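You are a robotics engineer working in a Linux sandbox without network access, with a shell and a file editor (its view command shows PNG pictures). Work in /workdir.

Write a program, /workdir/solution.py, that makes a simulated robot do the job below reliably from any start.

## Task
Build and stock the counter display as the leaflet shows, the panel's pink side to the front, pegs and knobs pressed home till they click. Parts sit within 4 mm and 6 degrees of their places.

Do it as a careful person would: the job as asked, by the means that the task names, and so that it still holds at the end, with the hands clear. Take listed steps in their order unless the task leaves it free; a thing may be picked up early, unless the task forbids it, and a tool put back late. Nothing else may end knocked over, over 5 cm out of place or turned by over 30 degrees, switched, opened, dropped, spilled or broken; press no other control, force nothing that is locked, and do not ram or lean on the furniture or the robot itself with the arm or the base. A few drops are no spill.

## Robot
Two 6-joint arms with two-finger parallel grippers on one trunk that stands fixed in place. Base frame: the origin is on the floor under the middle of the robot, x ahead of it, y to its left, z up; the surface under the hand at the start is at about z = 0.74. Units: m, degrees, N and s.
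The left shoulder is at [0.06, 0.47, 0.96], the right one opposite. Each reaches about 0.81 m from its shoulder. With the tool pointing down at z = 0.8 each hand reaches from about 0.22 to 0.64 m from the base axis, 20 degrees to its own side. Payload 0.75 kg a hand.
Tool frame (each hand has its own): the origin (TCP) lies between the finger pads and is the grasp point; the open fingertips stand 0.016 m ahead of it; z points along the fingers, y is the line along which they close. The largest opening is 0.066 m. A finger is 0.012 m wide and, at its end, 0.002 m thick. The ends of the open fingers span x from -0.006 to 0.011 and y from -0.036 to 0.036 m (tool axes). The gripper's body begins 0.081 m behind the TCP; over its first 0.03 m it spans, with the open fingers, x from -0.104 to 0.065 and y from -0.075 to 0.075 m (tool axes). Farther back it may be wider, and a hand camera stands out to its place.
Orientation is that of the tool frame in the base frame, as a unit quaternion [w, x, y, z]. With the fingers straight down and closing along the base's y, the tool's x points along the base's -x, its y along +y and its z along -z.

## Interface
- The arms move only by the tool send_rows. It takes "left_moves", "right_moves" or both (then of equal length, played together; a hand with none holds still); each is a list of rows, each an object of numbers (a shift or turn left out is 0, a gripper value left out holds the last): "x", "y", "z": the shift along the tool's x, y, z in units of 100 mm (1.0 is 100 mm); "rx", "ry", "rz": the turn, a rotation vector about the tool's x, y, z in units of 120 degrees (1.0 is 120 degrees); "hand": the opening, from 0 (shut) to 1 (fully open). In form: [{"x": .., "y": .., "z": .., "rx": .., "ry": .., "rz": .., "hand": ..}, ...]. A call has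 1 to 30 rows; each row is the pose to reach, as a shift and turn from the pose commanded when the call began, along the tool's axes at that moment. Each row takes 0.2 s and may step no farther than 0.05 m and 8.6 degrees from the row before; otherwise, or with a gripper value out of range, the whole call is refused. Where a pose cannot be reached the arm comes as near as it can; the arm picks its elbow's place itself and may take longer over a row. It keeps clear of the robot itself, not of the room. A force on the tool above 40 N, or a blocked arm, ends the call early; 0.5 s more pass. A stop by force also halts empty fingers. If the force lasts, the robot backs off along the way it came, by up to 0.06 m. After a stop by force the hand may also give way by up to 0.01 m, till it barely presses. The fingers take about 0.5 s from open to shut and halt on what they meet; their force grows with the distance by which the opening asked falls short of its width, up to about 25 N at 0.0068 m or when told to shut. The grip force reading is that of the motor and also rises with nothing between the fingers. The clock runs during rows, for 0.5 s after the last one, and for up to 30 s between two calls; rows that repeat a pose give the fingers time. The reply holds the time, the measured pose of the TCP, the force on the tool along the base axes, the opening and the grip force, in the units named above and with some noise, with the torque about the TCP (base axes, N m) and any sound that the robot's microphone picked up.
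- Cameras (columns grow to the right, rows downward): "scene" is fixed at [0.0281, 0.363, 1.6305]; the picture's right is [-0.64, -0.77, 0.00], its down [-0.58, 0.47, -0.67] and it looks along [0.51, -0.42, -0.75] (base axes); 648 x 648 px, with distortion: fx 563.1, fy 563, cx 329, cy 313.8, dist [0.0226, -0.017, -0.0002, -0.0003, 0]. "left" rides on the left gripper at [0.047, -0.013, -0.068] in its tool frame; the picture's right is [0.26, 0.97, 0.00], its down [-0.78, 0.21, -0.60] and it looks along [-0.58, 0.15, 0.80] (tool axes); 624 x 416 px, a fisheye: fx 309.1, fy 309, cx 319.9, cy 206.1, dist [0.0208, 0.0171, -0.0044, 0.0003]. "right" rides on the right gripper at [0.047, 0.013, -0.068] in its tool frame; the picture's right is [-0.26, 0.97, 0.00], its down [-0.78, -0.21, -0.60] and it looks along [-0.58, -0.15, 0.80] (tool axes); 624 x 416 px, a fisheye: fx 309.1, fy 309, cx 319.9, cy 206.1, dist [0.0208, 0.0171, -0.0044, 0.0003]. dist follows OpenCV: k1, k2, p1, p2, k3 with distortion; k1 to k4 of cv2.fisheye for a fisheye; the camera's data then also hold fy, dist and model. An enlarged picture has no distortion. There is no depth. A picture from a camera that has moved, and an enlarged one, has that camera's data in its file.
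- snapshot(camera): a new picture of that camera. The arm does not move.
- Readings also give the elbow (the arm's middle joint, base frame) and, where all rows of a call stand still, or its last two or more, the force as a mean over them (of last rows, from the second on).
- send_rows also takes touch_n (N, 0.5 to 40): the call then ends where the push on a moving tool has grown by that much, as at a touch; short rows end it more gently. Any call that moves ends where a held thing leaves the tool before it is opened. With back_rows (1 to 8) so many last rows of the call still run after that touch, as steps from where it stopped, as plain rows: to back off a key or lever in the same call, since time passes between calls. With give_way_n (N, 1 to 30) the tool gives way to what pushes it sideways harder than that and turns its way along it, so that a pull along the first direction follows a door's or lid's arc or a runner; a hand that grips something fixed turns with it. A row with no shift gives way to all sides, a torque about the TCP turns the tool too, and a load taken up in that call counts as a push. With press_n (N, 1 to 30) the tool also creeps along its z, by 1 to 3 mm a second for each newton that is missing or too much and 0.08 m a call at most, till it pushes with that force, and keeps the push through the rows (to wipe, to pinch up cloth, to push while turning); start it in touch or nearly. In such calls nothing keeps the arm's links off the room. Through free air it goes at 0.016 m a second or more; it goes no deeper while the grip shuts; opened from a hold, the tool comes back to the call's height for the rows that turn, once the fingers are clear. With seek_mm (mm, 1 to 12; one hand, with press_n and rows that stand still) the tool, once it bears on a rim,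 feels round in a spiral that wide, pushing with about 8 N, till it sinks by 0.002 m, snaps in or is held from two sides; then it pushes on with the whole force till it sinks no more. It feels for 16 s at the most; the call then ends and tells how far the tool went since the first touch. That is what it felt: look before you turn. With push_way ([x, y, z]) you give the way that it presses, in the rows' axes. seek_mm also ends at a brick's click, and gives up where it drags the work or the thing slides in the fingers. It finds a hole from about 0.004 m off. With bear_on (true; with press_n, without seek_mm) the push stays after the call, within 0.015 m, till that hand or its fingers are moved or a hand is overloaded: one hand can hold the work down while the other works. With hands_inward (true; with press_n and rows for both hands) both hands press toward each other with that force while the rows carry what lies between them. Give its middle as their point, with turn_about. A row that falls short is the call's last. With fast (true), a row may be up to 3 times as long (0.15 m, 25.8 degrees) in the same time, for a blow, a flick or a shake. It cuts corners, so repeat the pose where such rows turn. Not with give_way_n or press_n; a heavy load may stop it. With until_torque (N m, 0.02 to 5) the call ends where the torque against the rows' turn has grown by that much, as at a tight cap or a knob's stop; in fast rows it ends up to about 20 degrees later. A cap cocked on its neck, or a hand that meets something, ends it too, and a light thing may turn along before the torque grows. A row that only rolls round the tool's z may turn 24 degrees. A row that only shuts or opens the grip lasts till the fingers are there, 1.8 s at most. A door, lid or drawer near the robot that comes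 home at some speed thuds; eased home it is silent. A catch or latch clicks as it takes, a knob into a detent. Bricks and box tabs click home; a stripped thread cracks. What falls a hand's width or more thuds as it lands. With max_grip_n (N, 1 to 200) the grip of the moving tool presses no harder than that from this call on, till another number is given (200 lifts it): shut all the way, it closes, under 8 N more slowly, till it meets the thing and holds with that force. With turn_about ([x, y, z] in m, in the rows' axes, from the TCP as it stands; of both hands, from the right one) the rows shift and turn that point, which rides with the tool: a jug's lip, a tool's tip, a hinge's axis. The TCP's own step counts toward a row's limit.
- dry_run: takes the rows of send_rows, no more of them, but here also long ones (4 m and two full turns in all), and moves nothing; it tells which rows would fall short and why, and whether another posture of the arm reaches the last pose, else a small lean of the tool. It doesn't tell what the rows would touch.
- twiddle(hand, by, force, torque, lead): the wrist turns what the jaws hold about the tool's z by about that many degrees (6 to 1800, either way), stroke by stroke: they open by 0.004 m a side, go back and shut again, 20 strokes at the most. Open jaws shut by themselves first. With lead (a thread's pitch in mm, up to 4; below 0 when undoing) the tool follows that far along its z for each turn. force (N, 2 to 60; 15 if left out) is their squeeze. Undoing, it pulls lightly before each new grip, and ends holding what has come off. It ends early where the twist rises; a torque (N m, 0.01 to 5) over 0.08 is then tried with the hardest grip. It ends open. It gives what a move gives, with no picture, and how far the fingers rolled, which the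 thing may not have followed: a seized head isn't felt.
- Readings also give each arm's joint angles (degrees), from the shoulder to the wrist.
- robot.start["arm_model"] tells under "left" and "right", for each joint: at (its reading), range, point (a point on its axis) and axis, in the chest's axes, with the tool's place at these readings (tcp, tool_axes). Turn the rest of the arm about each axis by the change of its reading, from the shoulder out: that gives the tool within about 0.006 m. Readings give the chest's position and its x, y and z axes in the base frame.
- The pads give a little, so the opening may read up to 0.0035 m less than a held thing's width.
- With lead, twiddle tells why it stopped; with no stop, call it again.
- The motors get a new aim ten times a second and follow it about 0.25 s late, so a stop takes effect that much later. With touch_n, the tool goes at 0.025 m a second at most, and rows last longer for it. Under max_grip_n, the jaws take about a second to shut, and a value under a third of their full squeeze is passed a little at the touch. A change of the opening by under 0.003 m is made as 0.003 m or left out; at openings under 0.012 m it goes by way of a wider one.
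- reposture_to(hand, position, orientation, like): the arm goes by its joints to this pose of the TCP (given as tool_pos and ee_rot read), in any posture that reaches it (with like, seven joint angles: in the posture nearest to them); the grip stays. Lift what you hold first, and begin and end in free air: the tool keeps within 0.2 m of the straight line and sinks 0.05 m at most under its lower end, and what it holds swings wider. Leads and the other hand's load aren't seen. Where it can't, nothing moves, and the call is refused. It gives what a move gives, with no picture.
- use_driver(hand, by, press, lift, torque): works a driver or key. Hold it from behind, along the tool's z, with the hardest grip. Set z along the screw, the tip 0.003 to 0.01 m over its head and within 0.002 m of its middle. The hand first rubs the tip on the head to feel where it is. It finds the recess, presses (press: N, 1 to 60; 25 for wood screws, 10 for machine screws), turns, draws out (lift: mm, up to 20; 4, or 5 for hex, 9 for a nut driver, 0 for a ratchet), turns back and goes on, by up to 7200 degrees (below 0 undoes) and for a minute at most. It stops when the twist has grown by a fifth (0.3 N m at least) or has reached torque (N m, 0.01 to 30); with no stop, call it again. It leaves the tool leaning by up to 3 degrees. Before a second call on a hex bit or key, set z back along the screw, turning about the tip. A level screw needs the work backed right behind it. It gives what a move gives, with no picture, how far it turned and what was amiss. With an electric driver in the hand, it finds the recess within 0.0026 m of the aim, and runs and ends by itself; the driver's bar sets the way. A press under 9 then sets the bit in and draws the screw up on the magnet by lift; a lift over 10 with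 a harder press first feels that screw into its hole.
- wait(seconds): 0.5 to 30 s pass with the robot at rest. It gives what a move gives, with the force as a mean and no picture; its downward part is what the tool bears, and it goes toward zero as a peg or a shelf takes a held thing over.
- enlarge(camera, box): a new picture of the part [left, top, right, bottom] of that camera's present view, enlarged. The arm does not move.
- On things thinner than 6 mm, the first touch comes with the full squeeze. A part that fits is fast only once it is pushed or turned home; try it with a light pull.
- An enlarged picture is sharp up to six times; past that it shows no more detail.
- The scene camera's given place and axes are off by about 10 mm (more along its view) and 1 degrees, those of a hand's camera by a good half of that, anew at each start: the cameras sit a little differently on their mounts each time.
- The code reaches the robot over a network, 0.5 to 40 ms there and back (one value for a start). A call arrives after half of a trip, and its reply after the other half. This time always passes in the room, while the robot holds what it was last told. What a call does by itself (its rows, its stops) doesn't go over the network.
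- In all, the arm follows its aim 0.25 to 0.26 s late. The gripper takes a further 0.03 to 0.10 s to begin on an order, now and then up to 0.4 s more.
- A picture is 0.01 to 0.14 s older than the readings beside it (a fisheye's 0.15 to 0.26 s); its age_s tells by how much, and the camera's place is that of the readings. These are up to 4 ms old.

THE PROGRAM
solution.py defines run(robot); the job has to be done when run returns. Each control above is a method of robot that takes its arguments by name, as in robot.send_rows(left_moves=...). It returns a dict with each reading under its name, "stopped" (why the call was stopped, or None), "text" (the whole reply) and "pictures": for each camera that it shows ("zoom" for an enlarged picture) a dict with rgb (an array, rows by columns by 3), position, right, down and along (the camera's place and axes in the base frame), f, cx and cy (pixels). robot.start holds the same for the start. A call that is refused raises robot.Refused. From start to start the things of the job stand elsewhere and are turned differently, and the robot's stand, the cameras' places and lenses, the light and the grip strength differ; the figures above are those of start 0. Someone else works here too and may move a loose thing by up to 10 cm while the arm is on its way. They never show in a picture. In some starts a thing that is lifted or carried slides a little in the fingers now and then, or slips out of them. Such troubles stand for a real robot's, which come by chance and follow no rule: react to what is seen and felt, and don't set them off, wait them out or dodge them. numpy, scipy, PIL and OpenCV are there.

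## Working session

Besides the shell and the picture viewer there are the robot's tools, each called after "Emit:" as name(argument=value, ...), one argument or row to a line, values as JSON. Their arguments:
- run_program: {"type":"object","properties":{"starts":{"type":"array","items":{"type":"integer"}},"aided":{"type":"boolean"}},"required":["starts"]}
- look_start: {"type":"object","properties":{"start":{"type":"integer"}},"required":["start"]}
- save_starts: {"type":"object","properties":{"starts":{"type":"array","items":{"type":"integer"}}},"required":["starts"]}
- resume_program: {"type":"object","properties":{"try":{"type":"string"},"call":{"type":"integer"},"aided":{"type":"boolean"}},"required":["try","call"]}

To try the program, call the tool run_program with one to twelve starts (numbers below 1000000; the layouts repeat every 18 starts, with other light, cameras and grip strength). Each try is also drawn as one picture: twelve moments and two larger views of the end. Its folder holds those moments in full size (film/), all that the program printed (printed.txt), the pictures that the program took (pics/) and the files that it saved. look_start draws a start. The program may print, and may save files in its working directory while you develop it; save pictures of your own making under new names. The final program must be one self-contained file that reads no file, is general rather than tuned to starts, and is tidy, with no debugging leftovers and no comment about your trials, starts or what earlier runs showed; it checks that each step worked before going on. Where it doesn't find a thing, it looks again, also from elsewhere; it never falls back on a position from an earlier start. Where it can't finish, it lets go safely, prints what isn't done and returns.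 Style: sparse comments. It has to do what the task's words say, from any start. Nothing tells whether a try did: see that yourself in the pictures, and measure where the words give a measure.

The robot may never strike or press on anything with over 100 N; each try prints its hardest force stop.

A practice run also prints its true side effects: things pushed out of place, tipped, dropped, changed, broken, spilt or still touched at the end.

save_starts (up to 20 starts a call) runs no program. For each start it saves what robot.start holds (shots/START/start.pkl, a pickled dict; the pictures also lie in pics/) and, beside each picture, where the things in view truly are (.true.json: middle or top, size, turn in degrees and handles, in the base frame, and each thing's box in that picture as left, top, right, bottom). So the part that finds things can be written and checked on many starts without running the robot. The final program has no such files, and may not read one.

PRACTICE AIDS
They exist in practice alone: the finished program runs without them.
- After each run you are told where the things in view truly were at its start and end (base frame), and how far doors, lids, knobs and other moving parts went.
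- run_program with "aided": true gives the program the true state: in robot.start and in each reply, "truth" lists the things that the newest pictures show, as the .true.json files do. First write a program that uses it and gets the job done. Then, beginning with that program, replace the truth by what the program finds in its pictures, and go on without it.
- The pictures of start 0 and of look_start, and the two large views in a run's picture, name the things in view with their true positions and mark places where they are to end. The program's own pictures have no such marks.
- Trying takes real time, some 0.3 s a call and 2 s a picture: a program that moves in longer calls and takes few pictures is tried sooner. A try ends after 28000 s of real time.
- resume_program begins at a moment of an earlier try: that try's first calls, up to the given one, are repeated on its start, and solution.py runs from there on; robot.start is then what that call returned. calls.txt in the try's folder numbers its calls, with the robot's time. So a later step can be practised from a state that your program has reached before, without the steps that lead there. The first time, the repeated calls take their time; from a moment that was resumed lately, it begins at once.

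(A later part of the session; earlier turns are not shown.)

```bash
cd /workdir && cat src/01_math.py src/02_parts.py src/03_vision.py
```

```text
"""Builds and stocks the counter display with two arms, guided by its own pictures."""
import copy
import functools
import itertools

import cv2
import numpy as np
from scipy.spatial import ConvexHull
from scipy.spatial.distance import cdist
from scipy.spatial.transform import Rotation

MM = 1e-3
DEG = np.pi / 180
X, Y, Z = np.eye(3)
TABLE = 0.74
RNG = np.random.default_rng(0)


class Trouble(Exception):
    """A step that did not work."""


# ---------------------------------------------------------------- geometry

def unit(v):
    v = np.asarray(v, float)
    return v / np.maximum(np.linalg.norm(v, axis=-1, keepdims=True), 1e-12)


def norm(v):
    return np.linalg.norm(v, axis=-1)


def rot(vector):
    return Rotation.from_rotvec(vector).as_matrix()


def rotvec(matrix):
    return Rotation.from_matrix(matrix).as_rotvec()


def pose(position=(0, 0, 0), rotation=np.eye(3)):
    m = np.zeros(np.broadcast_shapes(np.shape(position)[:-1], np.shape(rotation)[:-2]) + (4, 4))
    m[..., :3, :3], m[..., :3, 3], m[..., 3, 3] = rotation, position, 1
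    return m


def turn(vector):
    return pose(rotation=rot(vector))


def spin(axis, angles):
    """Rotation matrices about one of the coordinate axes."""
    i, j = (axis + 1) % 3, (axis + 2) % 3
    m = np.zeros(np.shape(angles) + (3, 3))
    m[..., axis, axis] = 1
    m[..., i, i] = m[..., j, j] = np.cos(angles)
    m[..., j, i], m[..., i, j] = np.sin(angles), -np.sin(angles)
    return m


def inv(m):
    back = np.swapaxes(m[..., :3, :3], -1, -2)
    return pose(-(back @ m[..., :3, 3:])[..., 0], back)


def apply(m, points):
    if np.ndim(points) == 1:
        return m[..., :3, :3] @ np.asarray(points) + m[..., :3, 3]
    return np.asarray(points) @ np.swapaxes(m[..., :3, :3], -1, -2) + m[..., None, :3, 3]


def nudge(twist):
    return pose(twist[:3], rot(twist[3:]))


def offset(a, b):
    """The shift and turn, in a's axes, that lead from pose a to pose b."""
    d = inv(a) @ b
    return np.r_[d[:3, 3], rotvec(d[:3, :3])]


def shifted(m, shift):
    return pose(shift) @ m


def adjoint(m):
    """Carries a twist from the frame m to the frame in which m is given."""
    r = m[:3, :3]
    return np.block([[r, np.cross(m[:3, 3], r.T).T], [np.zeros((3, 3)), r]])


def frame(position, z, y):
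    z = unit(z)
    y = unit(y - z * (y * z).sum(-1, keepdims=True))
    return pose(position, np.stack(np.broadcast_arrays(np.cross(y, z), y, z), -1))


def between(a, b, shares):
    """Poses on the straight way from a to b."""
    shares = np.asarray(shares, float)[:, None]
    return pose(a[:3, 3] + shares * (b - a)[:3, 3], a[:3, :3] @ rot(shares * offset(a, b)[3:]))


def alignment(a, b):
    """The smallest rotation that takes direction a to direction b."""
    return rot(unit(np.cross(a, b) + 1e-9 * np.cross(a, (0.3, 0.5, 0.8))) * angle_between(a, b))


def grid(*axes):
    return np.stack(np.meshgrid(*axes, indexing="ij"), -1).reshape(-1, len(axes))


def variances(shift, twist):
    """A covariance from spreads in mm and degrees."""
    return np.diag(np.r_[np.ones(3) * shift * MM, np.ones(3) * twist * DEG] ** 2)


def heading(angle):
    return np.stack([np.cos(angle), np.sin(angle), np.zeros(np.shape(angle))], -1)


def bearing(v):
    return np.arctan2(v[..., 1], v[..., 0])


def wrap(angle):
    return (angle + np.pi) % (2 * np.pi) - np.pi


def angle_between(a, b):
    return np.arccos(np.clip((unit(a) * unit(b)).sum(-1), -1, 1))


def aim(position, azimuth, tilt, roll=0.0):
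    """A tool pose that points down, leaned by tilt towards azimuth and rolled about itself."""
    return pose(position, spin(2, azimuth) @ spin(1, np.pi - tilt) @ spin(2, roll))


# ---------------------------------------------------------------- shapes

class Solid:
    """A convex piece, kept as half spaces."""

    def __init__(self, corners):
        self.corners = np.asarray(corners, float)
        planes = ConvexHull(self.corners).equations
        self.planes = planes[np.unique(planes.round(6), axis=0, return_index=True)[1]]
        self.centre = (self.corners.min(0) + self.corners.max(0)) / 2
        self.radius = norm(self.corners - self.centre).max()

    def distance(self, points):
        return (points @ self.planes[:, :3].T + self.planes[:, 3]).max(-1)

    def blocks(self, points, eye):
        """Whether the piece lies between each point and the eye."""
        way = eye - points
        along = np.clip(((self.centre - points) * way).sum(1) / (way * way).sum(1), 0, 1)
        near = norm(points + along[:, None] * way - self.centre) < self.radius
        height = points[near] @ self.planes[:, :3].T + self.planes[:, 3]
        slope = way[near] @ self.planes[:, :3].T
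        t = -height / np.where(abs(slope) < 1e-12, 1e-12, slope)
        enter = np.where(slope <= -1e-12, t, 0).max(1, initial=0)
        leave = np.where(slope > -1e-12, t, 1).min(1, initial=1)
        near[near] = enter < leave
        return near


class Shape:
    """A part's solids, and the edges and round outlines by which a picture shows it. Sizes in mm."""

    def __init__(self, colour, spacing=1.0, roughness=0.12):
        self.colour, self.spacing, self.roughness = colour, spacing * MM, roughness * MM
        self.solids, self.rods, self.creases = [], [], []
        self.marks = np.zeros((0, 4, 3))  # point, tangent and the normals of the two faces
        self.groups = np.zeros(0, int)

    def _add(self, marks):
        self.marks = np.concatenate([self.marks, marks])
        self.groups = np.r_[self.groups, np.full(len(marks), self.groups.max(initial=-1) + 1)]
        return self

    def edge(self, a, b, first, second):
        a, b = np.array(a) * MM, np.array(b) * MM
        n = max(2, int(norm(b - a) / self.spacing))
        return self._add(np.array([[a + (b - a) * (i + 0.5) / n, unit(b - a), unit(first), unit(second)]
                                   for i in range(n)]))

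    def block(self, corners, edges=True):
        solid = Solid(np.array(corners) * MM)
        self.solids.append(solid)
        on = abs(solid.corners @ solid.planes[:, :3].T + solid.planes[:, 3]) < 1e-7
        for i, j in itertools.combinations(range(len(solid.planes)), 2):
            ends = solid.corners[on[:, i] & on[:, j]] / MM
            if edges and len(ends) == 2:
                self.edge(*ends, solid.planes[i, :3], solid.planes[j, :3])
        return self

    def box(self, xs, ys, zs, edges=True):
        return self.block(list(itertools.product(xs, ys, zs)), edges)

    def arcs(self, radius, z, first, second):
        """Marks on a circle round the z axis; the faces' normals are given by their radial and axial parts."""
        spokes = ring_of(Z, max(16, int(2 * np.pi * radius * MM / self.spacing)))
        marks = [(radius * spokes + z * Z) * MM, np.cross(Z, spokes)] + [unit(a * spokes + b * Z) for a, b in (first, second)]
        return np.array_split(np.stack(marks, 1), 4)

    def hole(self, centre, face, radius, chamfer=0.0):
        """The rim of a round hole in a face."""
        turned = alignment(Z, face)
        for marks in self.arcs(radius, 0, (-chamfer, 1), (-1, 0)):
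            self._add(marks @ turned.T + np.outer((1, 0, 0, 0), centre) * MM)
        return self

    def lathe(self, *profile, sharp=()):
        """A convex piece turned round the z axis, from (radius, z) points that rise. Only the sharp ones of
        them show as edges where they aren't on the outline."""
        profile = np.array(profile, float)
        self.solids.append(Solid([(r * s + z * Z) * MM for r, z in profile for s in ring_of(Z, 12)]))
        self.rods += [np.r_[a, b] * MM for a, b in zip(profile, profile[1:])]
        normals = [(0, -1), *np.diff(profile, axis=0)[:, ::-1] * [1, -1], (0, 1)]
        for k, (radius, z) in enumerate(profile):
            for marks in self.arcs(radius, z, normals[k], normals[k + 1]) if radius else ():
                self._add(marks) if k in sharp else self.creases.append(marks)
        return self

    def distance(self, points):
        return np.min([s.distance(points) for s in self.solids], axis=0)

    def radius(self):
        return max(solid.radius for solid in self.solids)

    def beads(self):
        """Small spheres (x, y, z, radius) that stand in for the shape while it is carried."""
        beads = []
        for solid in self.solids:
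            on = abs(solid.corners @ solid.planes[:, :3].T + solid.planes[:, 3]) < 1e-7
            for i, j in itertools.combinations(range(len(on)), 2):
                a, b = solid.corners[[i, j]]
                if (on[i] & on[j]).sum() > 1:
                    beads += [np.r_[c, 0] for c in np.linspace(a, b, int(norm(b - a) / 0.012) + 2)]
        beads = np.array(beads)
        return beads[np.unique((beads / 0.004).round(), axis=0, return_index=True)[1]]

    def joined(self):
        """Drops the edges that lie in a joint between two pieces; holes are added after this."""
        point, _, first, second = self.marks.transpose(1, 0, 2)
        keep = (self.distance(point + 2e-4 * (first - 0.3 * second)) > 0) & \
               (self.distance(point + 2e-4 * (second - 0.3 * first)) > 0)
        self.marks, self.groups = self.marks[keep], self.groups[keep]
        return self

    def outline(self, eye):
        """Edge marks and their groups as seen from eye, round outlines included."""
        extra = [marks[((marks[:, 2:] * (eye - marks[:, :1])).sum(-1) > 0).sum(1) == 1] for marks in self.creases]
        for r0, z0, r1, z1 in self.rods:
            taper = (r0 - r1) / (z1 - z0)
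            cosine = (r0 - (eye[2] - z0) * taper) / max(norm(eye[:2]), 1e-9)
            for side in (-1, 1) if abs(cosine) < 0.95 else ():
                spoke = heading(bearing(eye) + side * np.arccos(cosine))
                a, b = r0 * spoke + z0 * Z, r1 * spoke + z1 * Z
                n = max(2, int(norm(b - a) / self.spacing))
                normal, lean = unit(spoke + taper * Z), 1e-3 * unit(eye - a)
                extra.append(np.array([[a + (b - a) * (i + 0.5) / n, unit(b - a), normal + lean, normal - lean]
                                       for i in range(n)]))
        groups = [np.full(len(marks), 1000 + k) for k, marks in enumerate(extra)]
        return np.concatenate([self.marks] + extra), np.concatenate([self.groups] + groups)


def ring_of(axis, n):
    a = unit(np.cross(axis, X if abs(axis[0]) < 0.8 else Y))
    angles = (np.arange(n) * 2 * np.pi / n)[:, None]
    return a * np.cos(angles) + np.cross(axis, a) * np.sin(angles)


# ---------------------------------------------------------------- the parts (mm)

BASE_HEIGHT, SOCKET_U, SOCKET_V = 34.0, 142.0, 48.0
WELLS, WELL_V, WELL_DEPTH = (-75.0, 0.0, 75.0), -40.0, 12.0
POST_HEIGHT, TENON_X, TENON_LENGTH = 185.0, 4.0, 26.0
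PANEL_HEIGHT, HEADER_HEIGHT = 131.0, 50.0
HOLES, HOLE_DROP = (-96.0, -32.0, 32.0, 96.0), 16.5
CARD_HOLE = 14.5
KNOB_FLAT = 12.5


def ball(radius, z, angle):
    return [(round(radius * np.sin(a), 3), z - radius * np.cos(a)) for a in np.arange(0, angle + 1, 18) * DEG]


def base_shape():
    """x runs along the base, y to its rear; the origin is the middle of its top."""
    shape = Shape("white", 2.0).box((-165, 165), (-75, 75), (-BASE_HEIGHT, 0))
    for u in (-SOCKET_U, SOCKET_U):
        for a, b in ((X, Y), (Y, -X), (-X, -Y), (-Y, X)):
            middle = np.array([u, SOCKET_V, 0]) + 8.2 * a
            shape.edge(middle - 8.0 * b, middle + 8.0 * b, Z, -a)
    for u in WELLS:
        shape.hole((u, WELL_V, 0), Z, 22.2)
    return shape


def post_shape():
    """x is the way the groove opens; the origin is the foot of the dowel."""
    foot = -POST_HEIGHT
    shape = Shape("wood", 1.5).box((-8, 8), (-11, 11), (foot, 0))
    for s in (-1, 1):
        shape.block([(x, s * y, z) for x in (8, 15.9) for y, z in ((11, 0), (4.6, 0), (3, -3.7), (3, foot), (11, foot))])
    shape.block([(TENON_X + a * half, b * half, foot - drop) for a, b in grid((-1, 1), (-1, 1))
                 for half, drop in ((8, 0), (8, TENON_LENGTH - 3), (6.5, TENON_LENGTH))])
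    return shape.joined().lathe((2.8, 0), (2.8, 8), (1.55, 10), sharp=(2,))


def panel_shape():
    """x runs along the panel, y to its rear; the origin is the middle of its top edge."""
    shape = Shape("pink", 1.5).box((-136.5, 136.5), (-2.5, 2.5), (-PANEL_HEIGHT, 0))
    for u in HOLES:
        shape.hole((u, -2.5, -HOLE_DROP), -Y, 3.3)
    return shape


def header_shape():
    return Shape("white", 2.0).box((-136.5, 136.5), (-2.5, 2.5), (-HEADER_HEIGHT, 0))


def peg_shape():
    """z runs towards the stub; the origin is the face of the collar that meets the panel."""
    shape = Shape("steel", 0.7).lathe((9.5, -3), (9.5, 0), sharp=(0, 1)).lathe((4.75, -43), (4.75, -3))
    return shape.lathe((3.8, 0), (3.8, 4.5)).lathe(*ball(5.8, -46.5, 126))


def card_shape(colour):
    """y runs to the card's back; the origin is the middle of its hole."""
    shape = Shape(colour, 1.0).box((-24, 24), (-1, 1), (CARD_HOLE - 82, CARD_HOLE))
    shape.box((-28, 28), (-5, 5), (CARD_HOLE - 72, CARD_HOLE - 42), edges=False).joined()
    return shape.hole((0, -1, 0), -Y, 7.5).hole((0, 1, 0), Y, 7.5)


def knob_shape():
    """Nearly a ball; the origin is its middle, and the hole opens towards -z."""
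    return Shape("pink", 1.5, 0.8).lathe(*ball(13.2, 0, 180))


def tub_shape(colour):
    """The origin is the middle of the lid's top."""
    shape = Shape(colour, 1.0).lathe((21, -9), (21, 0), sharp=(0, 1))
    shape.solids.append(Solid([(z * Z + 20 * s) * MM for z in (-42, -9) for s in ring_of(Z, 12)]))
    return shape


def rack_shape(half_length, half_width, height):
    """A block that is screwed down by a tab at each end."""
    shape = Shape("wood").box((-half_length, half_length), (-half_width, half_width), (0, height), False)
    return shape.box((-half_length - 24, half_length + 24), (-11, 11), (0, 6), False)


def fingers_shape(width):
    """The fingers' outline as the hand's own camera sees it, in the tool frame."""
    shape = Shape("finger", 0.8)
    corners = np.array([(13.5, 12.0, -8), (8.7, 1.5, 16), (8.7, 0, 16), (-1.1, -0.15, 15.65), (-11.8, 2.8, -14)])
    front, back, inner, outer = (1, 0, 0.35), (-1, 0, 0.33), (0, -1, -0.08), (0, 1, 0.3)
    for side in (-1, 1):
        flip = np.array([1, side, 1])
        line = (corners + Y * width / MM / 2) * flip
        for i, (first, second) in enumerate(((front, outer), (front, Z), (inner, Z), (inner, back))):
            shape.edge(line[i], line[i + 1], flip * first, flip * second)
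    return shape


def finger_beads():
    """Spheres that fill one finger, whose tip's inner face lies at y = 0."""
    beads = []
    for z in (15, 12, 8.5, 4, -1.5, -8, -16, -26, -38, -50, -64):
        left, right = np.interp(z, (-64, -52, -14, 16), (-22, -29, -11.8, -1.1)), np.interp(z, (-64, -52, -35, 16), (22, 33, 21, 8.7))
        inner, outer = 0.094 * (16 - z), np.interp(z, (-64, -40, -8, 16), (28, 24, 12, 1.5))
        radius = (outer - inner) / 2
        count = int((right - left) / max(1.6 * radius, 3.5)) + 1
        beads += [(x, inner + radius, z, radius) for x in np.linspace(left + radius, right - radius, count)]
    return np.array(beads) * MM


def palm_beads(side):
    """Spheres that fill the gripper's body, both cameras and the wrist."""
    beads = [(x, y, -84, 15) for x in (-8, 5) for y in np.linspace(-64, 64, 9)]
    beads += [(x, 0, -110, 27) for x in (-18, 0)] + [(-52, 0, -122, 17), (26, 0, -94, 14)]
    beads += [(x, y, z, 15) for x, z in ((-72, -123), (-78, -108), (-93, -115), (-94, -105)) for y in (-10, 10)]
    beads += [(55, -15 * side, -77, 13), (38, -10 * side, -84, 9), (0, 0, -150, 40), (0, 0, -195, 36)]
    return np.array(beads) * MM

# ---------------------------------------------------------------- pictures

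TABLE_COLOUR = np.array([0.795, 1.0, 0.835])
COLOURS = {  # hue and its half width, then the ranges of saturation and brightness
    "pink": (338, 15, 0.22, 0.85, 0.15, 9), "red": (357, 9, 0.55, 9, 0.15, 9),
    "orange": (21, 11, 0.62, 9, 0.35, 9), "wood": (34, 17, 0.27, 0.70, 0.10, 9),
    "yellow": (50, 11, 0.62, 9, 0.20, 9), "green": (108, 20, 0.42, 9, 0.25, 9),
    "blue": (208, 17, 0.45, 9, 0.15, 9), "purple": (268, 22, 0.38, 9, 0.12, 9),
    "table": (135, 40, 0.10, 0.40, 0.12, 9), "white": (0, 999, -9, 0.13, 0.42, 9),
    "steel": (0, 999, -9, 0.13, 0.22, 9), "black": (0, 999, -9, 0.16, -9, 9), "finger": (0, 999, -9, 9, -9, 0.26)}


def likeness(hsv, colour):
    hue, width, s0, s1, v0, v1 = COLOURS[colour]
    h, s, v = hsv[..., 0], hsv[..., 1], hsv[..., 2]
    margins = ((width - abs((h - hue + 180) % 360 - 180)) / 8, (s - s0) / 0.08, (s1 - s) / 0.08,
               (v - v0) / 0.1, (v1 - v) / 0.1)
    return np.clip(0.5 + np.min(margins, axis=0), 0, 1)


def camera_pose(picture):
    u, _, v = np.linalg.svd(np.column_stack([picture["right"], picture["down"], picture["along"]]))
    return pose(picture["position"], u @ v)


class View:
    """One picture with its lens; points and rays are in the camera's own axes."""

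    def __init__(self, picture, gain=1.0):
        self.rgb = np.minimum(picture["rgb"] * (gain / 255), np.min(gain)).astype(np.float32)
        self.height, self.width = self.rgb.shape[:2]
        self.focal = np.array([picture["f"], picture.get("fy", picture["f"])])
        self.middle = np.array([picture["cx"], picture["cy"]])
        self.fisheye = picture.get("model") == "fisheye"
        self.dist = np.asarray(picture.get("dist", np.zeros(4)), float)
        self.hsv = cv2.cvtColor(cv2.GaussianBlur(self.rgb, (0, 0), 0.8), cv2.COLOR_RGB2HSV)
        self.colour = self.likeness = None

    def reduced(self, factor):
        """The same view with pixels that are larger by the factor."""
        if factor < 1.2:
            return self
        small = copy.copy(self)
        small.rgb = cv2.resize(self.rgb, None, fx=1 / factor, fy=1 / factor, interpolation=cv2.INTER_AREA)
        small.height, small.width = small.rgb.shape[:2]
        small.focal, small.middle = self.focal / factor, (self.middle + 0.5) / factor - 0.5
        small.hsv, small.colour = cv2.cvtColor(small.rgb, cv2.COLOR_RGB2HSV), None
        return small

    def _bend(self, radius):
        k = self.dist
        if self.fisheye:
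            t2 = radius ** 2
            return radius * (1 + t2 * (k[0] + t2 * (k[1] + t2 * (k[2] + t2 * k[3]))))
        r2 = np.minimum(radius ** 2, 2.5)
        return radius * (1 + r2 * (k[0] + r2 * k[1]))

    def project(self, points):
        side = np.maximum(norm(points[..., :2]), 1e-12)
        depth = points[..., 2]
        radius = np.minimum(np.arctan2(side, depth), 1.6) if self.fisheye else side / np.maximum(depth, 1e-4)
        return points[..., :2] * (self._bend(radius) / side)[..., None] * self.focal + self.middle

    def rays(self, pixels):
        flat = (np.asarray(pixels, float) - self.middle) / self.focal
        bent = np.maximum(norm(flat), 1e-12)
        radius = bent
        for _ in range(5):
            radius = radius * bent / self._bend(radius)
        angle = radius if self.fisheye else np.arctan(radius)
        return np.concatenate([flat * (np.sin(angle) / bent)[..., None], np.cos(angle)[..., None]], -1)

    def shows(self, pixels, border=3):
        inside = ((pixels >= border) & (pixels <= [self.width - 1 - border, self.height - 1 - border])).all(-1)
        return inside & (norm(pixels - self.middle) < 1.08 * self.focal[0]) if self.fisheye else inside

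    def like(self, colour):
        if colour != self.colour:
            self.colour, self.likeness = colour, likeness(self.hsv, colour).astype(np.float32)
        return self.likeness

    def layers(self, colour, levels, window):
        """Likeness, its slope and the colour slope's tensor in a window, at blurs that double with the level."""
        image = np.dstack([self.like(colour)[window], np.sqrt(self.rgb[window])])
        for _ in range(levels + 1):
            blurred = cv2.GaussianBlur(image, (0, 0), 1.0)
            gx, gy = (cv2.Sobel(blurred, cv2.CV_32F, *order) * 0.375 for order in ((1, 0), (0, 1)))
            tensor = [np.einsum("ijk,ijk->ij", a[..., 1:], b[..., 1:]) for a, b in ((gx, gx), (gx, gy), (gy, gy))]
            yield np.dstack([cv2.dilate(blurred[..., 0], np.ones((3, 3))), gx[..., 0], gy[..., 0]] + tensor)
            image = cv2.pyrDown(image)

    def sample(self, image, pixels):
        pixels = pixels.astype(np.float32)
        return cv2.remap(image, pixels[..., 0], pixels[..., 1], cv2.INTER_LINEAR, borderMode=cv2.BORDER_REPLICATE)


class Sight:
    """The edges of a shape that a view should show, if the shape lies at `place` before the camera."""

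    def __init__(self, view, shape, place, hidden, most=420):
        self.view, self.shape = view, shape
        eye = inv(place)[:3, 3]
        marks, groups = shape.outline(eye)
        to_eye = unit(eye - marks[:, 0])
        facing = (marks[:, 2:] * to_eye[:, None]).sum(-1) > 0
        pixels = view.project(apply(place, marks[:, 0]))
        keep = np.flatnonzero(facing.any(1) & view.shows(pixels) & (norm(np.cross(marks[:, 1], to_eye)) > 0.15))
        step = 3.0
        while True:
            cells = np.column_stack([groups[keep], pixels[keep] // step])
            keep = keep[np.unique(cells, axis=0, return_index=True)[1]]
            if len(keep) <= 1.5 * most:
                break
            step *= 1.5
        lifted = marks[keep, 0] + 4e-4 * unit(marks[keep, 2] + marks[keep, 3])
        covered = hidden(apply(place, lifted))
        for solid in shape.solids:
            covered |= solid.blocks(lifted, eye)
        keep = keep[~covered]
        self.marks, self.groups, self.border = marks[keep], groups[keep], ~facing[keep].all(1)
        self.index = keep
        self.move(place)

    def move(self, place):
        """Pixels, outward normals and how the pixels follow a twist of the shape."""
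        point, tangent, first, second = self.marks.transpose(1, 0, 2)
        self.pixels = self.view.project(apply(place, point))
        slope = np.stack([self.view.project(apply(place, point + 1e-5 * e)) - self.pixels for e in np.eye(3)], -1) / 1e-5
        self.along = unit((slope @ tangent[..., None])[..., 0])
        self.normals = self.along[:, ::-1] * [1, -1]
        outward = (slope @ (first + second)[..., None])[..., 0]
        self.normals *= np.where((outward * self.normals).sum(1) < 0, -1, 1)[:, None]
        self.follow = np.concatenate([slope, np.cross(point[:, None], slope)], -1)
        self.across = (self.normals[:, None] @ self.follow)[:, 0]

    def search(self, spread):
        """The twist, of those that `spread` allows, that best lays the edges on the picture."""
        values, vectors = np.linalg.eigh(spread)
        root = vectors * np.sqrt(np.maximum(values, 1e-14))
        some = RNG.permutation(len(self.pixels))[:170]
        follow, across = self.follow[some] @ root, self.across[some] @ root
        nx, ny = self.normals[some].T
        weights = np.array([0 * nx, -nx * self.border[some], -ny * self.border[some]], np.float32).T
        squares = np.array([nx * nx, 2 * nx * ny, ny * ny], np.float32).T
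        scatter = 1.3 * np.sqrt((across ** 2).sum(1).mean())
        if scatter < 1.5:
            return np.zeros(6)
        guesses = np.vstack([np.zeros(6), 1.3 * RNG.normal(size=(1400, 6))])
        level = int(np.clip(np.log2(max(scatter, 1) / 2.2), 0, 5))
        low = np.maximum(self.pixels.min(0) - 4 * scatter - 8, 0).astype(int)
        high = (self.pixels.max(0) + 4 * scatter + 8).astype(int)
        pyramid = list(self.view.layers(self.shape.colour, level, np.s_[low[1]:high[1], low[0]:high[0]]))
        for level in [level] + [k for k in range(level, -1, -1) for _ in range(2)]:
            layers = pyramid[level]
            moved = (guesses @ follow.reshape(-1, 6).T).reshape(len(guesses), -1, 2)
            at = np.rint((self.pixels[some] - low + moved) / 2 ** level).astype(int)
            got = layers[np.clip(at[..., 1], 0, layers.shape[0] - 1), np.clip(at[..., 0], 0, layers.shape[1] - 1)]
            sharp = np.maximum((got[..., 3:] * squares).sum(-1), 0)
            sharp *= sharp / (got[..., 3] + got[..., 5] + 1e-6)
            score = 0.7 * np.clip((got[..., :3] * weights).sum(-1), -0.3, 0.8) \
                + (0.3 + 0.7 * got[..., 0]) * np.sqrt(sharp) / (np.sqrt(sharp) + 0.07)
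            best = guesses[np.argsort(0.003 * (guesses ** 2).sum(1) - score.mean(1))[:24]]
            blur = np.linalg.inv(np.eye(6) * 3 + across.T @ across / len(some) * 6 / (1.1 * 2 ** level) ** 2)
            noise = RNG.multivariate_normal(np.zeros(6), blur + 0.15 * np.cov(best.T), 600, method="eigh")
            guesses = np.vstack([best, best[RNG.integers(0, 24, 600)] + noise])
        return root @ best[0]

    def measure(self, reach):
        """For each mark, how far the nearest clear edge lies along its normal, and how clear it is."""
        steps = np.arange(-reach - 1.5, reach + 1.6, 0.5)
        line = self.pixels[:, None] + steps[:, None] * self.normals[:, None]
        colour = np.mean([self.view.sample(self.view.rgb, line + k * self.along[:, None]) for k in (-1.5, 0, 1.5)], 0)
        contrast = norm(colour[:, 4:] - colour[:, :-4]) / (0.25 + colour.mean((1, 2)))[:, None]
        peak = (contrast[:, 1:-1] >= contrast[:, :-2]) & (contrast[:, 1:-1] > contrast[:, 2:])
        steps = steps[3:-3]
        pick = np.argmax(peak * np.sqrt(contrast[:, 1:-1]) * np.exp(-0.5 * (steps / reach) ** 2), axis=1)
        rows = np.arange(len(pick))
        a, b, c = (contrast[rows, pick + k] for k in range(3))
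        found = steps[pick] + 0.25 * np.clip((c - a) / (2 * b - a - c + 1e-9), -1, 1)
        sides = self.pixels[:, None] + (found[:, None] + [-4, -2, 2])[..., None] * self.normals[:, None]
        own = self.view.sample(self.view.like(self.shape.colour), sides)
        own = np.maximum(own[:, :2].max(1), own[:, 2] * ~self.border)
        return found, peak[rows, pick] * np.clip((b - 0.035) / 0.09, 0, 1) * (0.25 + 0.75 * own)


def match(view, shape, place, spread, hidden):
    """Fits a shape to a view. Gives the evidence on its twist (matrix, vector), the share of its
    edges that the picture bears out, and their number."""
    sight = Sight(view, shape, place, hidden)
    if len(sight.pixels) < 12:
        return None
    twist = sight.search(spread)
    sight = Sight(view, shape, place @ nudge(twist), hidden)
    if len(sight.pixels) < 12:
        return None
    _, group, counts = np.unique(sight.groups, return_inverse=True, return_counts=True)
    variance = (0.35 ** 2 + (0.1 * MM * norm(sight.across[:, :3])) ** 2) * (1 + counts[group] / 4)
    halo = 0.0  # bright things look a little larger
    for reach, scale in ((4, 2.0), (3, 1.2), (2, 0.8), (2, 0.6)):
        found, clear = sight.measure(reach)
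        rows = np.column_stack([sight.across, sight.border])
        wanted = found + sight.across @ twist
        for _ in range(3):
            miss = wanted - rows @ np.r_[twist, halo]
            weight = clear / (1 + (miss / scale) ** 2) ** 1.5 / variance
            h, g = rows.T @ (rows * weight[:, None]), rows.T @ (weight * wanted)
            h[6, 6] += 1 / 0.3 ** 2
            info, pull = h[:6, :6] - np.outer(h[6, :6], h[6, :6]) / h[6, 6], g[:6] - h[6, :6] * g[6] / h[6, 6]
            twist = spread @ np.linalg.solve(np.eye(6) + info @ spread, pull)
            halo = (g[6] - h[6, :6] @ twist) / h[6, 6]
        sight.move(place @ nudge(twist))
    good = np.minimum(2 * clear, 1) * (abs(miss) < 1.2)
    sight.good = good
    return info, pull, good.mean(), good.sum(), twist, sight
```

```bash
cd /workdir && cat src/04_belief.py src/05_arm.py src/06_motion.py
```

```text
# ---------------------------------------------------------------- what is believed

class Belief:
    """One Gaussian over small corrections to every uncertain pose and joint."""

    def __init__(self, size=216):
        self.cov = np.zeros((size, size))
        self.members = []

    def enrol(self, member, count):
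        first = self.members[-1].slot.stop if self.members else 0
        self.members.append(member)
        return slice(first, first + count)

    def reset(self, slot, cov):
        self.cov[slot], self.cov[:, slot] = 0, 0
        self.cov[slot, slot] = cov

    def rewrite(self, slot, rows):
        self.cov[slot] = rows @ self.cov
        self.cov[:, slot] = self.cov @ rows.T

    def learn(self, rows, info, pull, floor):
        shared = self.cov @ rows.T
        gain = shared @ np.linalg.inv(np.eye(len(rows)) + info @ (rows @ shared + floor))
        self.cov -= gain @ info @ shared.T
        self.cov = (self.cov + self.cov.T) / 2
        step = gain @ pull
        for member in self.members:
            member.correct(step[member.slot])

    def save(self):
        return self.cov.copy(), [(member, dict(vars(member))) for member in self.members]

    def restore(self, saved):
        self.cov = saved[0].copy()
        for member, state in saved[1]:
            vars(member).update(state)


class Body:
    """An uncertain pose, given in the room or in another body."""

    def __init__(self, belief, name, shape=None):
        self.belief, self.name, self.shape = belief, name, shape
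        self.slot = belief.enrol(self, 6)
        self.parent, self.local, self.known = None, np.eye(4), False
        self.beads = shape.beads() if shape else None

    @property
    def pose(self):
        return self.parent.pose @ self.local if self.parent else self.local

    @property
    def position(self):
        return self.pose[:3, 3]

    def correct(self, step):
        if step.any():
            self.local = self.local @ nudge(step)

    def slope(self):
        """How this body's twist in the room follows the belief's corrections."""
        rows = self.parent.slope() if self.parent else np.zeros((6, len(self.belief.cov)))
        rows[:, self.slot] += adjoint(self.pose)
        return rows

    def slope_from(self, other):
        return adjoint(inv(self.pose)) @ (self.slope() - (other.slope() if other else 0))

    def put(self, place, cov, parent=None, about=None):
        """Starts afresh at a pose in the room; cov is given in the frame `about`."""
        self.parent, self.known = parent, True
        self.local = inv(parent.pose) @ place if parent else place
        self.belief.reset(self.slot, 0)
        self.loosen(cov, about)

    def loosen(self, cov, about=None):
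        carry = np.eye(6) if about is None else adjoint(inv(self.pose) @ about)
        self.belief.cov[self.slot, self.slot] += carry @ cov @ carry.T

    def attach(self, parent):
        place = self.pose
        self.belief.rewrite(self.slot, self.slope_from(parent))
        self.parent, self.local = parent, inv(parent.pose) @ place if parent else place

    def doubt(self, other, point=(0, 0, 0)):
        """The covariance of a point of this body against another body, in the room's axes."""
        rows = self.pose[:3, :3] @ (adjoint(inv(pose(point))) @ self.slope_from(other))[:3]
        return rows @ self.belief.cov @ rows.T

# ---------------------------------------------------------------- an arm

UPPER, FOREARM, HAND = np.array([0.05955, 0, 0.3]), 0.3, 0.2
LIMITS = np.array([[-170, -100, 12, -165, 10, -170], [170, 68, 170, 165, 122, 170]]) * DEG
SAG = np.array([0, 1.44, 0.7, 5, 3.2, 5]) * DEG
FRICTION = np.array([0.13, 0.47, 0.35, 0.15, 0.2, 0.18]) * DEG
LOAD_FRICTION = np.array([0, 0.66, 0.1, 0, 0, 0]) * DEG
STIFFNESS = np.array([200, 200, 400, 56, 88, 56])
WANDER = variances(0.5, 0.12)
OPENING = 0.066
FINGER = finger_beads()


def leeway(q):
    """How far joints are from their limits, and from folding the gripper against the forearm."""
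    folded = np.maximum(103 * DEG - q[..., 4], 100 * DEG - abs(q[..., 5]))
    return np.minimum(np.minimum(q - LIMITS[0], LIMITS[1] - q).min(-1), folded)


class Arm:
    """Kinematics and their errors. Joint angles are the motors' own unless they are called true."""

    def __init__(self, belief, side, start):
        self.belief, self.side, self.sign = belief, side, 1 if side == "left" else -1
        self.mirror = np.array([self.sign, 1, 1, self.sign, 1, self.sign])
        self.shoulder = np.add(start["arm_model"][side]["point"][1], start["chest position"])
        self.slot = belief.enrol(self, 15)
        self.errors = np.zeros(15)  # each joint's offset, its give under weight, and the shoulder's shift
        belief.reset(self.slot, np.diag(np.r_[np.array([0.9, 0.4, 0.4, 3, 1.5, 3, 0, 0.3, 0.5, 4, 4, 4]) * DEG,
                                              [5 * MM] * 3] ** 2))
        self.palm = palm_beads(self.sign)
        self.load, self.held_width, self.way_out = None, 0.0, None
        self.read(start)
        self.command = self.flange(self.joints)
        self.drift, self.stick = np.zeros(6), np.zeros(6)  # what is learnt of the joints' sag and friction
        self.calls = np.inf  # since the commanded pose was last known for sure
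        self.tool, self.camera = Body(belief, side + " tool"), Body(belief, side)
        self.tool.put(self.pose, WANDER, self)
        self.mount = inv(self.command) @ camera_pose(start["pictures"][side])
        self.camera.put(self.tool.pose @ self.mount, variances(np.array([3.2, 3.2, 6.5]), 0.35), self.tool)

    def read(self, reply):
        w, x, y, z = reply[self.side + "_ee_rot"]
        reading = pose(reply[self.side + "_tool_pos"], Rotation.from_quat([x, y, z, w]).as_matrix())
        angles = np.delete(reply[self.side + "_joint angles"], 2) * DEG * self.mirror
        reading[:3, :3] = between(reading, self.flange(angles), [0.4])[0, :3, :3]
        self.joints = self.refine(angles, reading)
        self.width = reply[self.side + "_grip_width"]
        self.force = np.array(reply.get(self.side + "_mean force", reply[self.side + "_wrist_force"]))

    def refine(self, joints, reading):
        """The joints near the given ones that lead to a pose that was read."""
        for _ in range(2):
            now = self.flange(joints)
            miss = np.r_[(reading - now)[:3, 3], rotvec(reading[:3, :3] @ now[:3, :3].T)]
            slope = self.jacobian(joints)
            joints = joints + np.linalg.solve(slope.T @ slope + 1e-5 * np.eye(6), slope.T @ miss)
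        return joints

    def chain(self, q):
        """The points and directions of the six axes, and the tool's pose."""
        r1 = spin(2, -q[..., 0])
        r2 = r1 @ spin(1, q[..., 1])
        r3 = r2 @ spin(1, q[..., 2])
        r5 = r3 @ spin(2, -q[..., 3]) @ spin(1, q[..., 4])
        elbow = self.shoulder + r2 @ UPPER
        wrist = elbow + FOREARM * r3[..., 2]
        shoulder = np.broadcast_to(self.shoulder, elbow.shape)
        points = np.stack([shoulder, shoulder, elbow, wrist, wrist, wrist], -2)
        axes = np.stack([-r1[..., 2], r1[..., 1], r1[..., 1], -r3[..., 2], r5[..., 1], -r5[..., 2]], -2)
        return points, axes, pose(wrist + HAND * r5[..., 2], r5 @ spin(2, -q[..., 5]))

    def flange(self, q):
        return self.chain(q)[2]

    def jacobian(self, q, point=None):
        points, axes, tool = self.chain(q)
        return np.vstack([np.cross(axes, (tool[:3, 3] if point is None else point) - points).T, axes.T])

    def weight(self, q):
        """The torque of the arm's own weight about each joint, in a measure of its own."""
        points, axes, tool = self.chain(q)
        masses = (points[..., 2, :], 1.0, 2), (points[..., 3, :], 0.7, 5), (apply(tool, (-0.012, 0, -0.12)), 1.0, 6)
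        return sum(mass * (np.arange(6) < n) * (axes * np.cross(at[..., None, :] - points, -Z)).sum(-1)
                   for at, mass, n in masses)

    def true(self, q):
        return q + self.errors[:6] + self.errors[6:12] * self.weight(q)

    @property
    def pose(self):
        return shifted(self.flange(self.true(self.joints)), self.errors[12:])

    def slope(self):
        rows = np.zeros((6, len(self.belief.cov)))
        turns = self.jacobian(self.true(self.joints), -self.errors[12:])
        rows[:, self.slot] = np.hstack([turns, turns * self.weight(self.joints), np.eye(6, 3)])
        return rows

    def correct(self, step):
        self.errors = self.errors + step

    def wander(self, since):
        """Lets the part of the tool's error that no joint explains change with the way gone."""
        keep = np.exp(-abs(self.joints - since).sum() / 1.2)
        self.belief.rewrite(self.tool.slot, keep * np.eye(len(self.belief.cov))[self.tool.slot])
        self.tool.local = nudge(keep * offset(np.eye(4), self.tool.local))
        self.tool.loosen((1 - keep ** 2) * WANDER)

    def tool_at(self, q):
        return shifted(self.flange(self.true(q)), self.errors[12:]) @ self.tool.local

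    def solve(self, goal):
        """The joints that bring the tool to its true poses, and the slack (reachable if positive)."""
        goal = goal @ inv(self.tool.local)
        way = goal[..., :3, 3] - HAND * goal[..., :3, 2] - self.shoulder - self.errors[12:]
        upper, crank, span = norm(UPPER), np.arctan2(UPPER[0], UPPER[2]), norm(way)
        bend = np.arccos(np.clip((span ** 2 - upper ** 2 - FOREARM ** 2) / (2 * upper * FOREARM), -1, 1))
        q1, q3 = -bearing(way), bend + crank
        q2 = np.arctan2(norm(way[..., :2]), way[..., 2]) - crank \
            - np.arctan2(FOREARM * np.sin(bend), upper + FOREARM * np.cos(bend))
        r = spin(1, -q2 - q3) @ spin(2, q1) @ goal[..., :3, :3]
        true = np.stack([q1, q2, q3, -bearing(r[..., :2, 2]), np.arccos(np.clip(r[..., 2, 2], -1, 1)),
                         -np.arctan2(r[..., 2, 1], -r[..., 2, 0])], -1)
        q = 2 * true - self.true(true)
        return q, np.minimum(leeway(q), (upper + FOREARM - 0.002 - span) / 0.06)

    def play(self, q):
        return FRICTION + self.stick + LOAD_FRICTION * abs(self.weight(q))

    def rest(self, q):
        """The command under which the joints stay at q without leaning on their friction."""
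        return q - SAG * self.weight(q) + self.drift

    def give(self, q, force):
        """What the command has to add for the tool to push with a force, and a torque if one follows it."""
        return self.jacobian(q)[:len(force)].T @ force / STIFFNESS

    def hand_beads(self, width):
        finger = FINGER + [0, width / 2, 0, 0]
        return np.vstack([finger, finger * [1, -1, 1, 1], self.palm])

    def beads(self, q, width=None, load=None):
        """Centres and radii of spheres that fill the arm and, if given, spheres that ride on the tool."""
        points, _, tool = self.chain(self.true(q))
        hand = self.hand_beads(self.width if width is None else width)
        hand = hand if load is None else np.vstack([hand, load])
        shoulder, elbow, wrist = (points[..., k:k + 1, :] for k in (1, 2, 3))
        links = [shoulder + np.linspace(0, 1, 5)[:, None] * (elbow - shoulder),
                 elbow + np.linspace(0.12, 0.9, 8)[:, None] * (wrist - elbow)]
        centres = np.concatenate(links + [apply(tool @ self.tool.local, hand[:, :3])], -2)
        return centres + self.errors[12:], np.r_[0.07, 0.06, 0.06, 0.065, 0.05, [0.038] * 8, hand[:, 3]]

    def load_beads(self):
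        if self.load:
            return np.column_stack([apply(self.load.local, self.load.beads[:, :3]), self.load.beads[:, 3]])

# ---------------------------------------------------------------- moving

EFFORT = np.array([0.55, 0.5, 0.4, 0.2, 0.22, 0.14])  # metres of way that a radian of each joint counts for
HARDLY = np.array([0.02, 0.03, 0.04, 0.2, 0.08, 0.2]) * DEG
MARGIN = 0.022
PLATFORM_X, PLATFORM_Z = 0.185, 0.84


def eased(length):
    """Shares of a way that is `length` full steps long, slow at both ends."""
    steps = np.r_[0.5, np.ones(max(0, int(np.ceil(length - 1.45)))), 0.6, 0.27, 0.1]
    return np.cumsum(steps) / steps.sum()


def strides(poses, step, turn_step):
    """The length of each move between poses, in steps of the given sizes."""
    turns = norm(rotvec(np.swapaxes(poses[:-1, :3, :3], 1, 2) @ poses[1:, :3, :3]))
    return np.maximum(norm(np.diff(poses[:, :3, 3], axis=0)) / step, turns / turn_step)


class Mover:
    """Drives the arms and keeps them off what is known of the room."""

    def __init__(self, robot):
        self.robot = robot
        self.belief = Belief()
        self.left, self.right = self.arms = [Arm(self.belief, side, robot.start) for side in ("left", "right")]
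        self.things, self.fixtures = [], []
        self.heard = ""

    def other(self, arm):
        return self.right if arm is self.left else self.left

    # ------------------------------------------------------------ clearance

    def obstacles(self, skip=()):
        return [(body.shape, body.pose) for body in self.things + self.fixtures if body.known and body not in skip]

    def gaps(self, centres, radii, skip=(), arm=None, most=0.05, floor=TABLE):
        """For each set of spheres, its smallest gap to the room and to the given arm."""
        points = centres.reshape(-1, 3)
        sizes = np.broadcast_to(radii, centres.shape[:-1]).ravel()
        x, y, z = points.T
        gap = np.minimum(np.minimum(z - floor, np.maximum(x - PLATFORM_X, z - PLATFORM_Z)) - sizes, most)

        def within(low, high):
            near = np.flatnonzero((z < high[2] + sizes + most) & (z > low[2] - sizes - most))
            reach = (sizes[near] + most)[:, None]
            return near[((points[near] > low - reach) & (points[near] < high + reach)).all(1)]

        for shape, place in self.obstacles(skip):
            corners = apply(place, np.vstack([solid.corners for solid in shape.solids]))
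            near = within(corners.min(0), corners.max(0))
            if len(near):
                gap[near] = np.minimum(gap[near], shape.distance(apply(inv(place), points[near])) - sizes[near])
        if arm:
            theirs, their_radii = arm.beads(arm.joints)
            for part in np.array_split(np.arange(len(theirs)), [5, 13]):
                reach = their_radii[part, None]
                near = within((theirs[part] - reach).min(0), (theirs[part] + reach).max(0))
                if len(near):
                    apart = (cdist(points[near], theirs[part]) - their_radii[part]).min(1)
                    gap[near] = np.minimum(gap[near], apart - sizes[near] - 0.008)
        return gap.reshape(centres.shape[:-1]).min(-1)

    def clearance(self, arm, q, width=None, load=None, skip=(), alone=False):
        centres, radii = arm.beads(q, width, load)
        return self.gaps(centres, radii, [*skip, arm.load], None if alone else self.other(arm))

    def route(self, arm, goal, skip=()):
        """Corner points of a free way in joint space."""
        ends = np.array([arm.joints, goal])
        load = arm.load_beads()
        room = self.clearance(arm, ends, None, load, skip)
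        tools = arm.tool_at(ends)

        def reach(a, b):
            """How far the straight way from a to b is free."""
            q = np.linspace(a, b, int(norm((b - a) * EFFORT) / 0.012) + 2)
            gone = cdist(arm.tool_at(q)[:, :3, 3], tools[:, :3, 3])
            needed = np.minimum((room - 0.002 + 0.25 * gone).min(1), MARGIN)
            free = (leeway(q) > min(0, leeway(ends).min() - 0.01)) & (self.clearance(arm, q, None, load, skip) >= needed)
            return b if free.all() else q[max(0, int(0.8 * (free.argmin() - 1)))]

        def grow(tree, towards):
            nearest = tree[norm((np.array([way[-1] for way in tree]) - towards) * EFFORT).argmin()]
            tree.append(nearest + [reach(nearest[-1], towards)])
            return tree[-1]

        def length(way):
            return norm(np.diff(way, axis=0) * EFFORT).sum() + 0.05 * len(way)

        if reach(ends[0], goal) is goal:
            return [goal]
        trees, found = [[[ends[0]]], [[ends[1]]]], []
        for k in range(500):
            up, back, inward = RNG.uniform(0, (0.25, 0.1, 0.1)) * RNG.uniform(0.2, 1)
            tool = tools[k % 2]
            aside = shifted(tool, up * Z - back * tool[:3, 2] + inward * unit((arm.shoulder - tool[:3, 3]) * [1, 1, 0]))
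            drawn = ends[0] + RNG.uniform(0, 1, 6) * (ends[1] - ends[0]) + RNG.normal(size=6) * 0.3 - (0, 0.3, 0.1, 0, 0, 0)
            first = grow(trees[k % 2], arm.solve(aside)[0] if k < 8 or k % 6 < 2 else drawn)
            second = grow(trees[1 - k % 2], first[-1])
            if second[-1] is first[-1]:
                found.append((first + second[-2::-1])[::1 - 2 * (k % 2)])
            if found and k > 16:
                break
        else:
            raise Trouble(f"no free way for the {arm.side} arm")
        way = min(found, key=length)
        for _ in range(12 * len(way)):
            i, j = np.sort(RNG.choice(len(way) - 1, 2, replace=False)) if len(way) > 2 else (0, 0)
            a, b = (way[k] + share * (way[k + 1] - way[k]) for k, share in ((i, RNG.choice((0, 0, 0.5))), (j, RNG.choice((1, 1, 0.5)))))
            shorter = [corner for corner, _ in itertools.groupby(map(tuple, np.round(way[:i + 1] + [a, b] + way[j + 1:], 9)))]
            if length(shorter) < length(way) - 1e-6 and reach(a, b) is b:
                way = list(np.array(shorter))
        return way[1:]

    # ------------------------------------------------------------ commands

    def take(self, reply):
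        for arm in self.arms:
            before = arm.joints
            arm.read(reply)
            arm.wander(before)
        self.heard += reply["text"]

    def send(self, arm, commands, hand=None, **options):
        """Plays joint commands as rows. Returns whether they all ran."""
        poses = [arm.command]
        for goal in arm.flange(np.array(commands)):
            n = int(strides(np.array([poses[-1], goal]), 0.049, 8.4 * DEG)[0]) + 1
            poses += list(between(poses[-1], goal, np.arange(1, n + 1) / n))
        while len(poses) > 1:
            twists = np.array([offset(poses[0], goal) for goal in poses[1:31]])
            twists = twists[:np.argmax(np.r_[norm(twists[:, 3:]) > 160 * DEG, True])]
            rows = [dict(zip(("x", "y", "z", "rx", "ry", "rz"), map(float, np.r_[t[:3] * 10, t[3:] / (120 * DEG)])))
                    for t in twists]
            if hand is not None:
                rows[0]["hand"] = float(np.clip(hand / OPENING, 0, 1))
            reply = self.robot.send_rows(**{arm.side + "_moves": rows}, **options)
            self.take(reply)
            poses = poses[len(rows):]
            arm.command, arm.calls = poses[0], arm.calls + 1
            if reply["stopped"] or any(words in reply["text"] for words in ("stopped in row", "out of reach")):
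                arm.command, arm.calls = arm.flange(arm.rest(arm.joints)), np.inf
                return False
        return True

    def follow(self, arm, path, force=None, hand=None, rest=False):
        """Leads the joints along a path, ahead of their sag and friction."""
        path = np.array(path)
        start, way = arm.joints, np.zeros(6)
        commands = []
        forces = np.broadcast_to(np.zeros(3) if force is None else force, (len(path), np.shape(force)[-1] if np.ndim(force) else 3))
        for before, q, push in zip([start, *path], path, forces):
            way = np.where(abs(q - before) > 2e-5, np.sign(q - before), way)
            commands.append(arm.rest(q) + way * arm.play(q) + arm.give(q, push))
        done = self.send(arm, commands + commands[-1:] + [arm.rest(path[-1])] * rest, hand)
        if done and force is None:
            moved = abs(path[-1] - path[max(-len(path), -5)]) > 0.8 * DEG
            arm.drift = arm.drift + 0.4 * moved * np.clip(path[-1] - arm.joints, -0.6 * DEG, 0.6 * DEG)
        return done

    def resume(self, arm):
        """Makes the commanded pose known again."""
        goal = arm.flange(arm.rest(arm.joints) - arm.drift)
        x, y, z, w = Rotation.from_matrix(goal[:3, :3]).as_quat()
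        try:
            self.take(self.robot.reposture_to(hand=arm.side, position=goal[:3, 3].tolist(), orientation=[w, x, y, z],
                                              like=np.insert(arm.joints * arm.mirror / DEG, 2, 0).tolist()))
        except self.robot.Refused:
            return
        arm.command, arm.drift, arm.calls = goal, np.zeros(6), 0

    def travel(self, arm, goal, skip=(), pace=1.0, hand=None):
        """Goes round the obstacles to a pose or to joint angles."""
        if arm.calls > 15:
            self.resume(arm)
        if np.ndim(goal) == 2:
            goal, slack = arm.solve(goal)
            if slack < -0.03:
                raise Trouble(f"out of the {arm.side} arm's reach")
        path = [arm.joints]
        for corner in self.route(arm, goal, skip):
            poses = arm.flange(np.linspace(path[-1], corner, 20))
            length = max(19 * strides(poses, 0.043, 7.5 * DEG).max(), abs(corner - path[-1]).max() / (9 * DEG))
            path += list(path[-1] + eased(length / pace)[:, None] * (corner - path[-1]))
        if not self.follow(arm, path[1:], hand=None if arm.load else hand, rest=True):
            raise Trouble(f"the {arm.side} arm was stopped on its way")

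    def line(self, arm, goal, step=0.012, force=None):
        """Moves the tool straight to a true pose, with a force behind it if one is given."""
        start = arm.tool.pose
        length = strides(np.array([start, goal]), step, min(step / 0.18, 7 * DEG))[0]
        path, slack = arm.solve(between(start, goal, eased(length)))
        if slack[-1] < -0.12:
            raise Trouble(f"out of the {arm.side} arm's reach")
        return self.follow(arm, path, force)

    def ease(self, arm, goal, step=0.003, force=np.zeros(3), learn=0.15):
        """A short, exact move. Joints that hardly have to turn keep their command; the others' misses are noted."""
        start, q = arm.joints, arm.solve(goal)[0]
        way = np.sign(q - start) * (abs(q - start) > HARDLY)
        held = arm.refine(start, arm.command)
        first, last = (np.where(way, arm.rest(k) + way * arm.play(k) + arm.give(k, force), held) for k in (start, q))
        shares = eased(norm((goal - arm.tool.pose)[:3, 3]) / step)
        done = self.send(arm, first + shares[1:, None] * (last - first))
        miss = learn * abs(way) * np.clip(q - arm.joints, -0.5 * DEG, 0.5 * DEG)
        arm.drift, arm.stick = arm.drift + miss, np.clip(arm.stick + way * miss, -0.7 * FRICTION, FRICTION)
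        return done

    def settle(self, arm, goal, point=(0, 0, 0), tolerance=0.6 * MM, lean=0.7 * DEG, tries=8, loose=None):
        """Corrects the tool till a point of it is where `goal` has it; along `loose` it matters less."""
        stretch = np.eye(3) - (0 if loose is None else 0.7 * np.outer(loose, loose))
        for _ in range(tries):
            q, now = arm.joints, arm.tool.pose
            miss, tilt = stretch @ (apply(goal, point) - apply(now, point)), rotvec(goal[:3, :3] @ now[:3, :3].T)
            if norm(miss) < tolerance and norm(tilt) < lean:
                return True
            slope = arm.jacobian(arm.true(q), apply(now, point) - arm.errors[12:])
            weight = 0.6 * tolerance / lean
            rows = np.vstack([stretch @ slope[:3], weight * slope[3:]])
            wish = np.r_[miss, weight * tilt * (norm(tilt) > 0.6 * lean)]
            step = np.linalg.solve(rows.T @ rows + np.diag([1e-5, 1e-3, 1e-5, 2e-3, 2e-3, 1e-4]), rows.T @ wish)
            step *= abs(step) * norm(rows.T) > 0.25 * tolerance
            held = arm.refine(q, arm.command) - arm.rest(q)
            edge = np.sign(step) * arm.play(q)
            held = np.where((edge - held) * step > 0, held + 0.85 * (edge - held), held)
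            if not self.send(arm, [arm.rest(q) + held + step] * 2):
                break
        return False

    def grip(self, arm, width, force=None):
        options = {} if force is None else {"max_grip_n": force}
        self.send(arm, [arm.refine(arm.joints, arm.command)], width, **options)

    def relax(self, arm):
        """Takes the push off the tool."""
        self.send(arm, [arm.rest(arm.joints)] * 2)

    def park(self, arm):
        self.travel(arm, aim((0.27, 0.45 * arm.sign, 1.07), 0, 5 * DEG))
```

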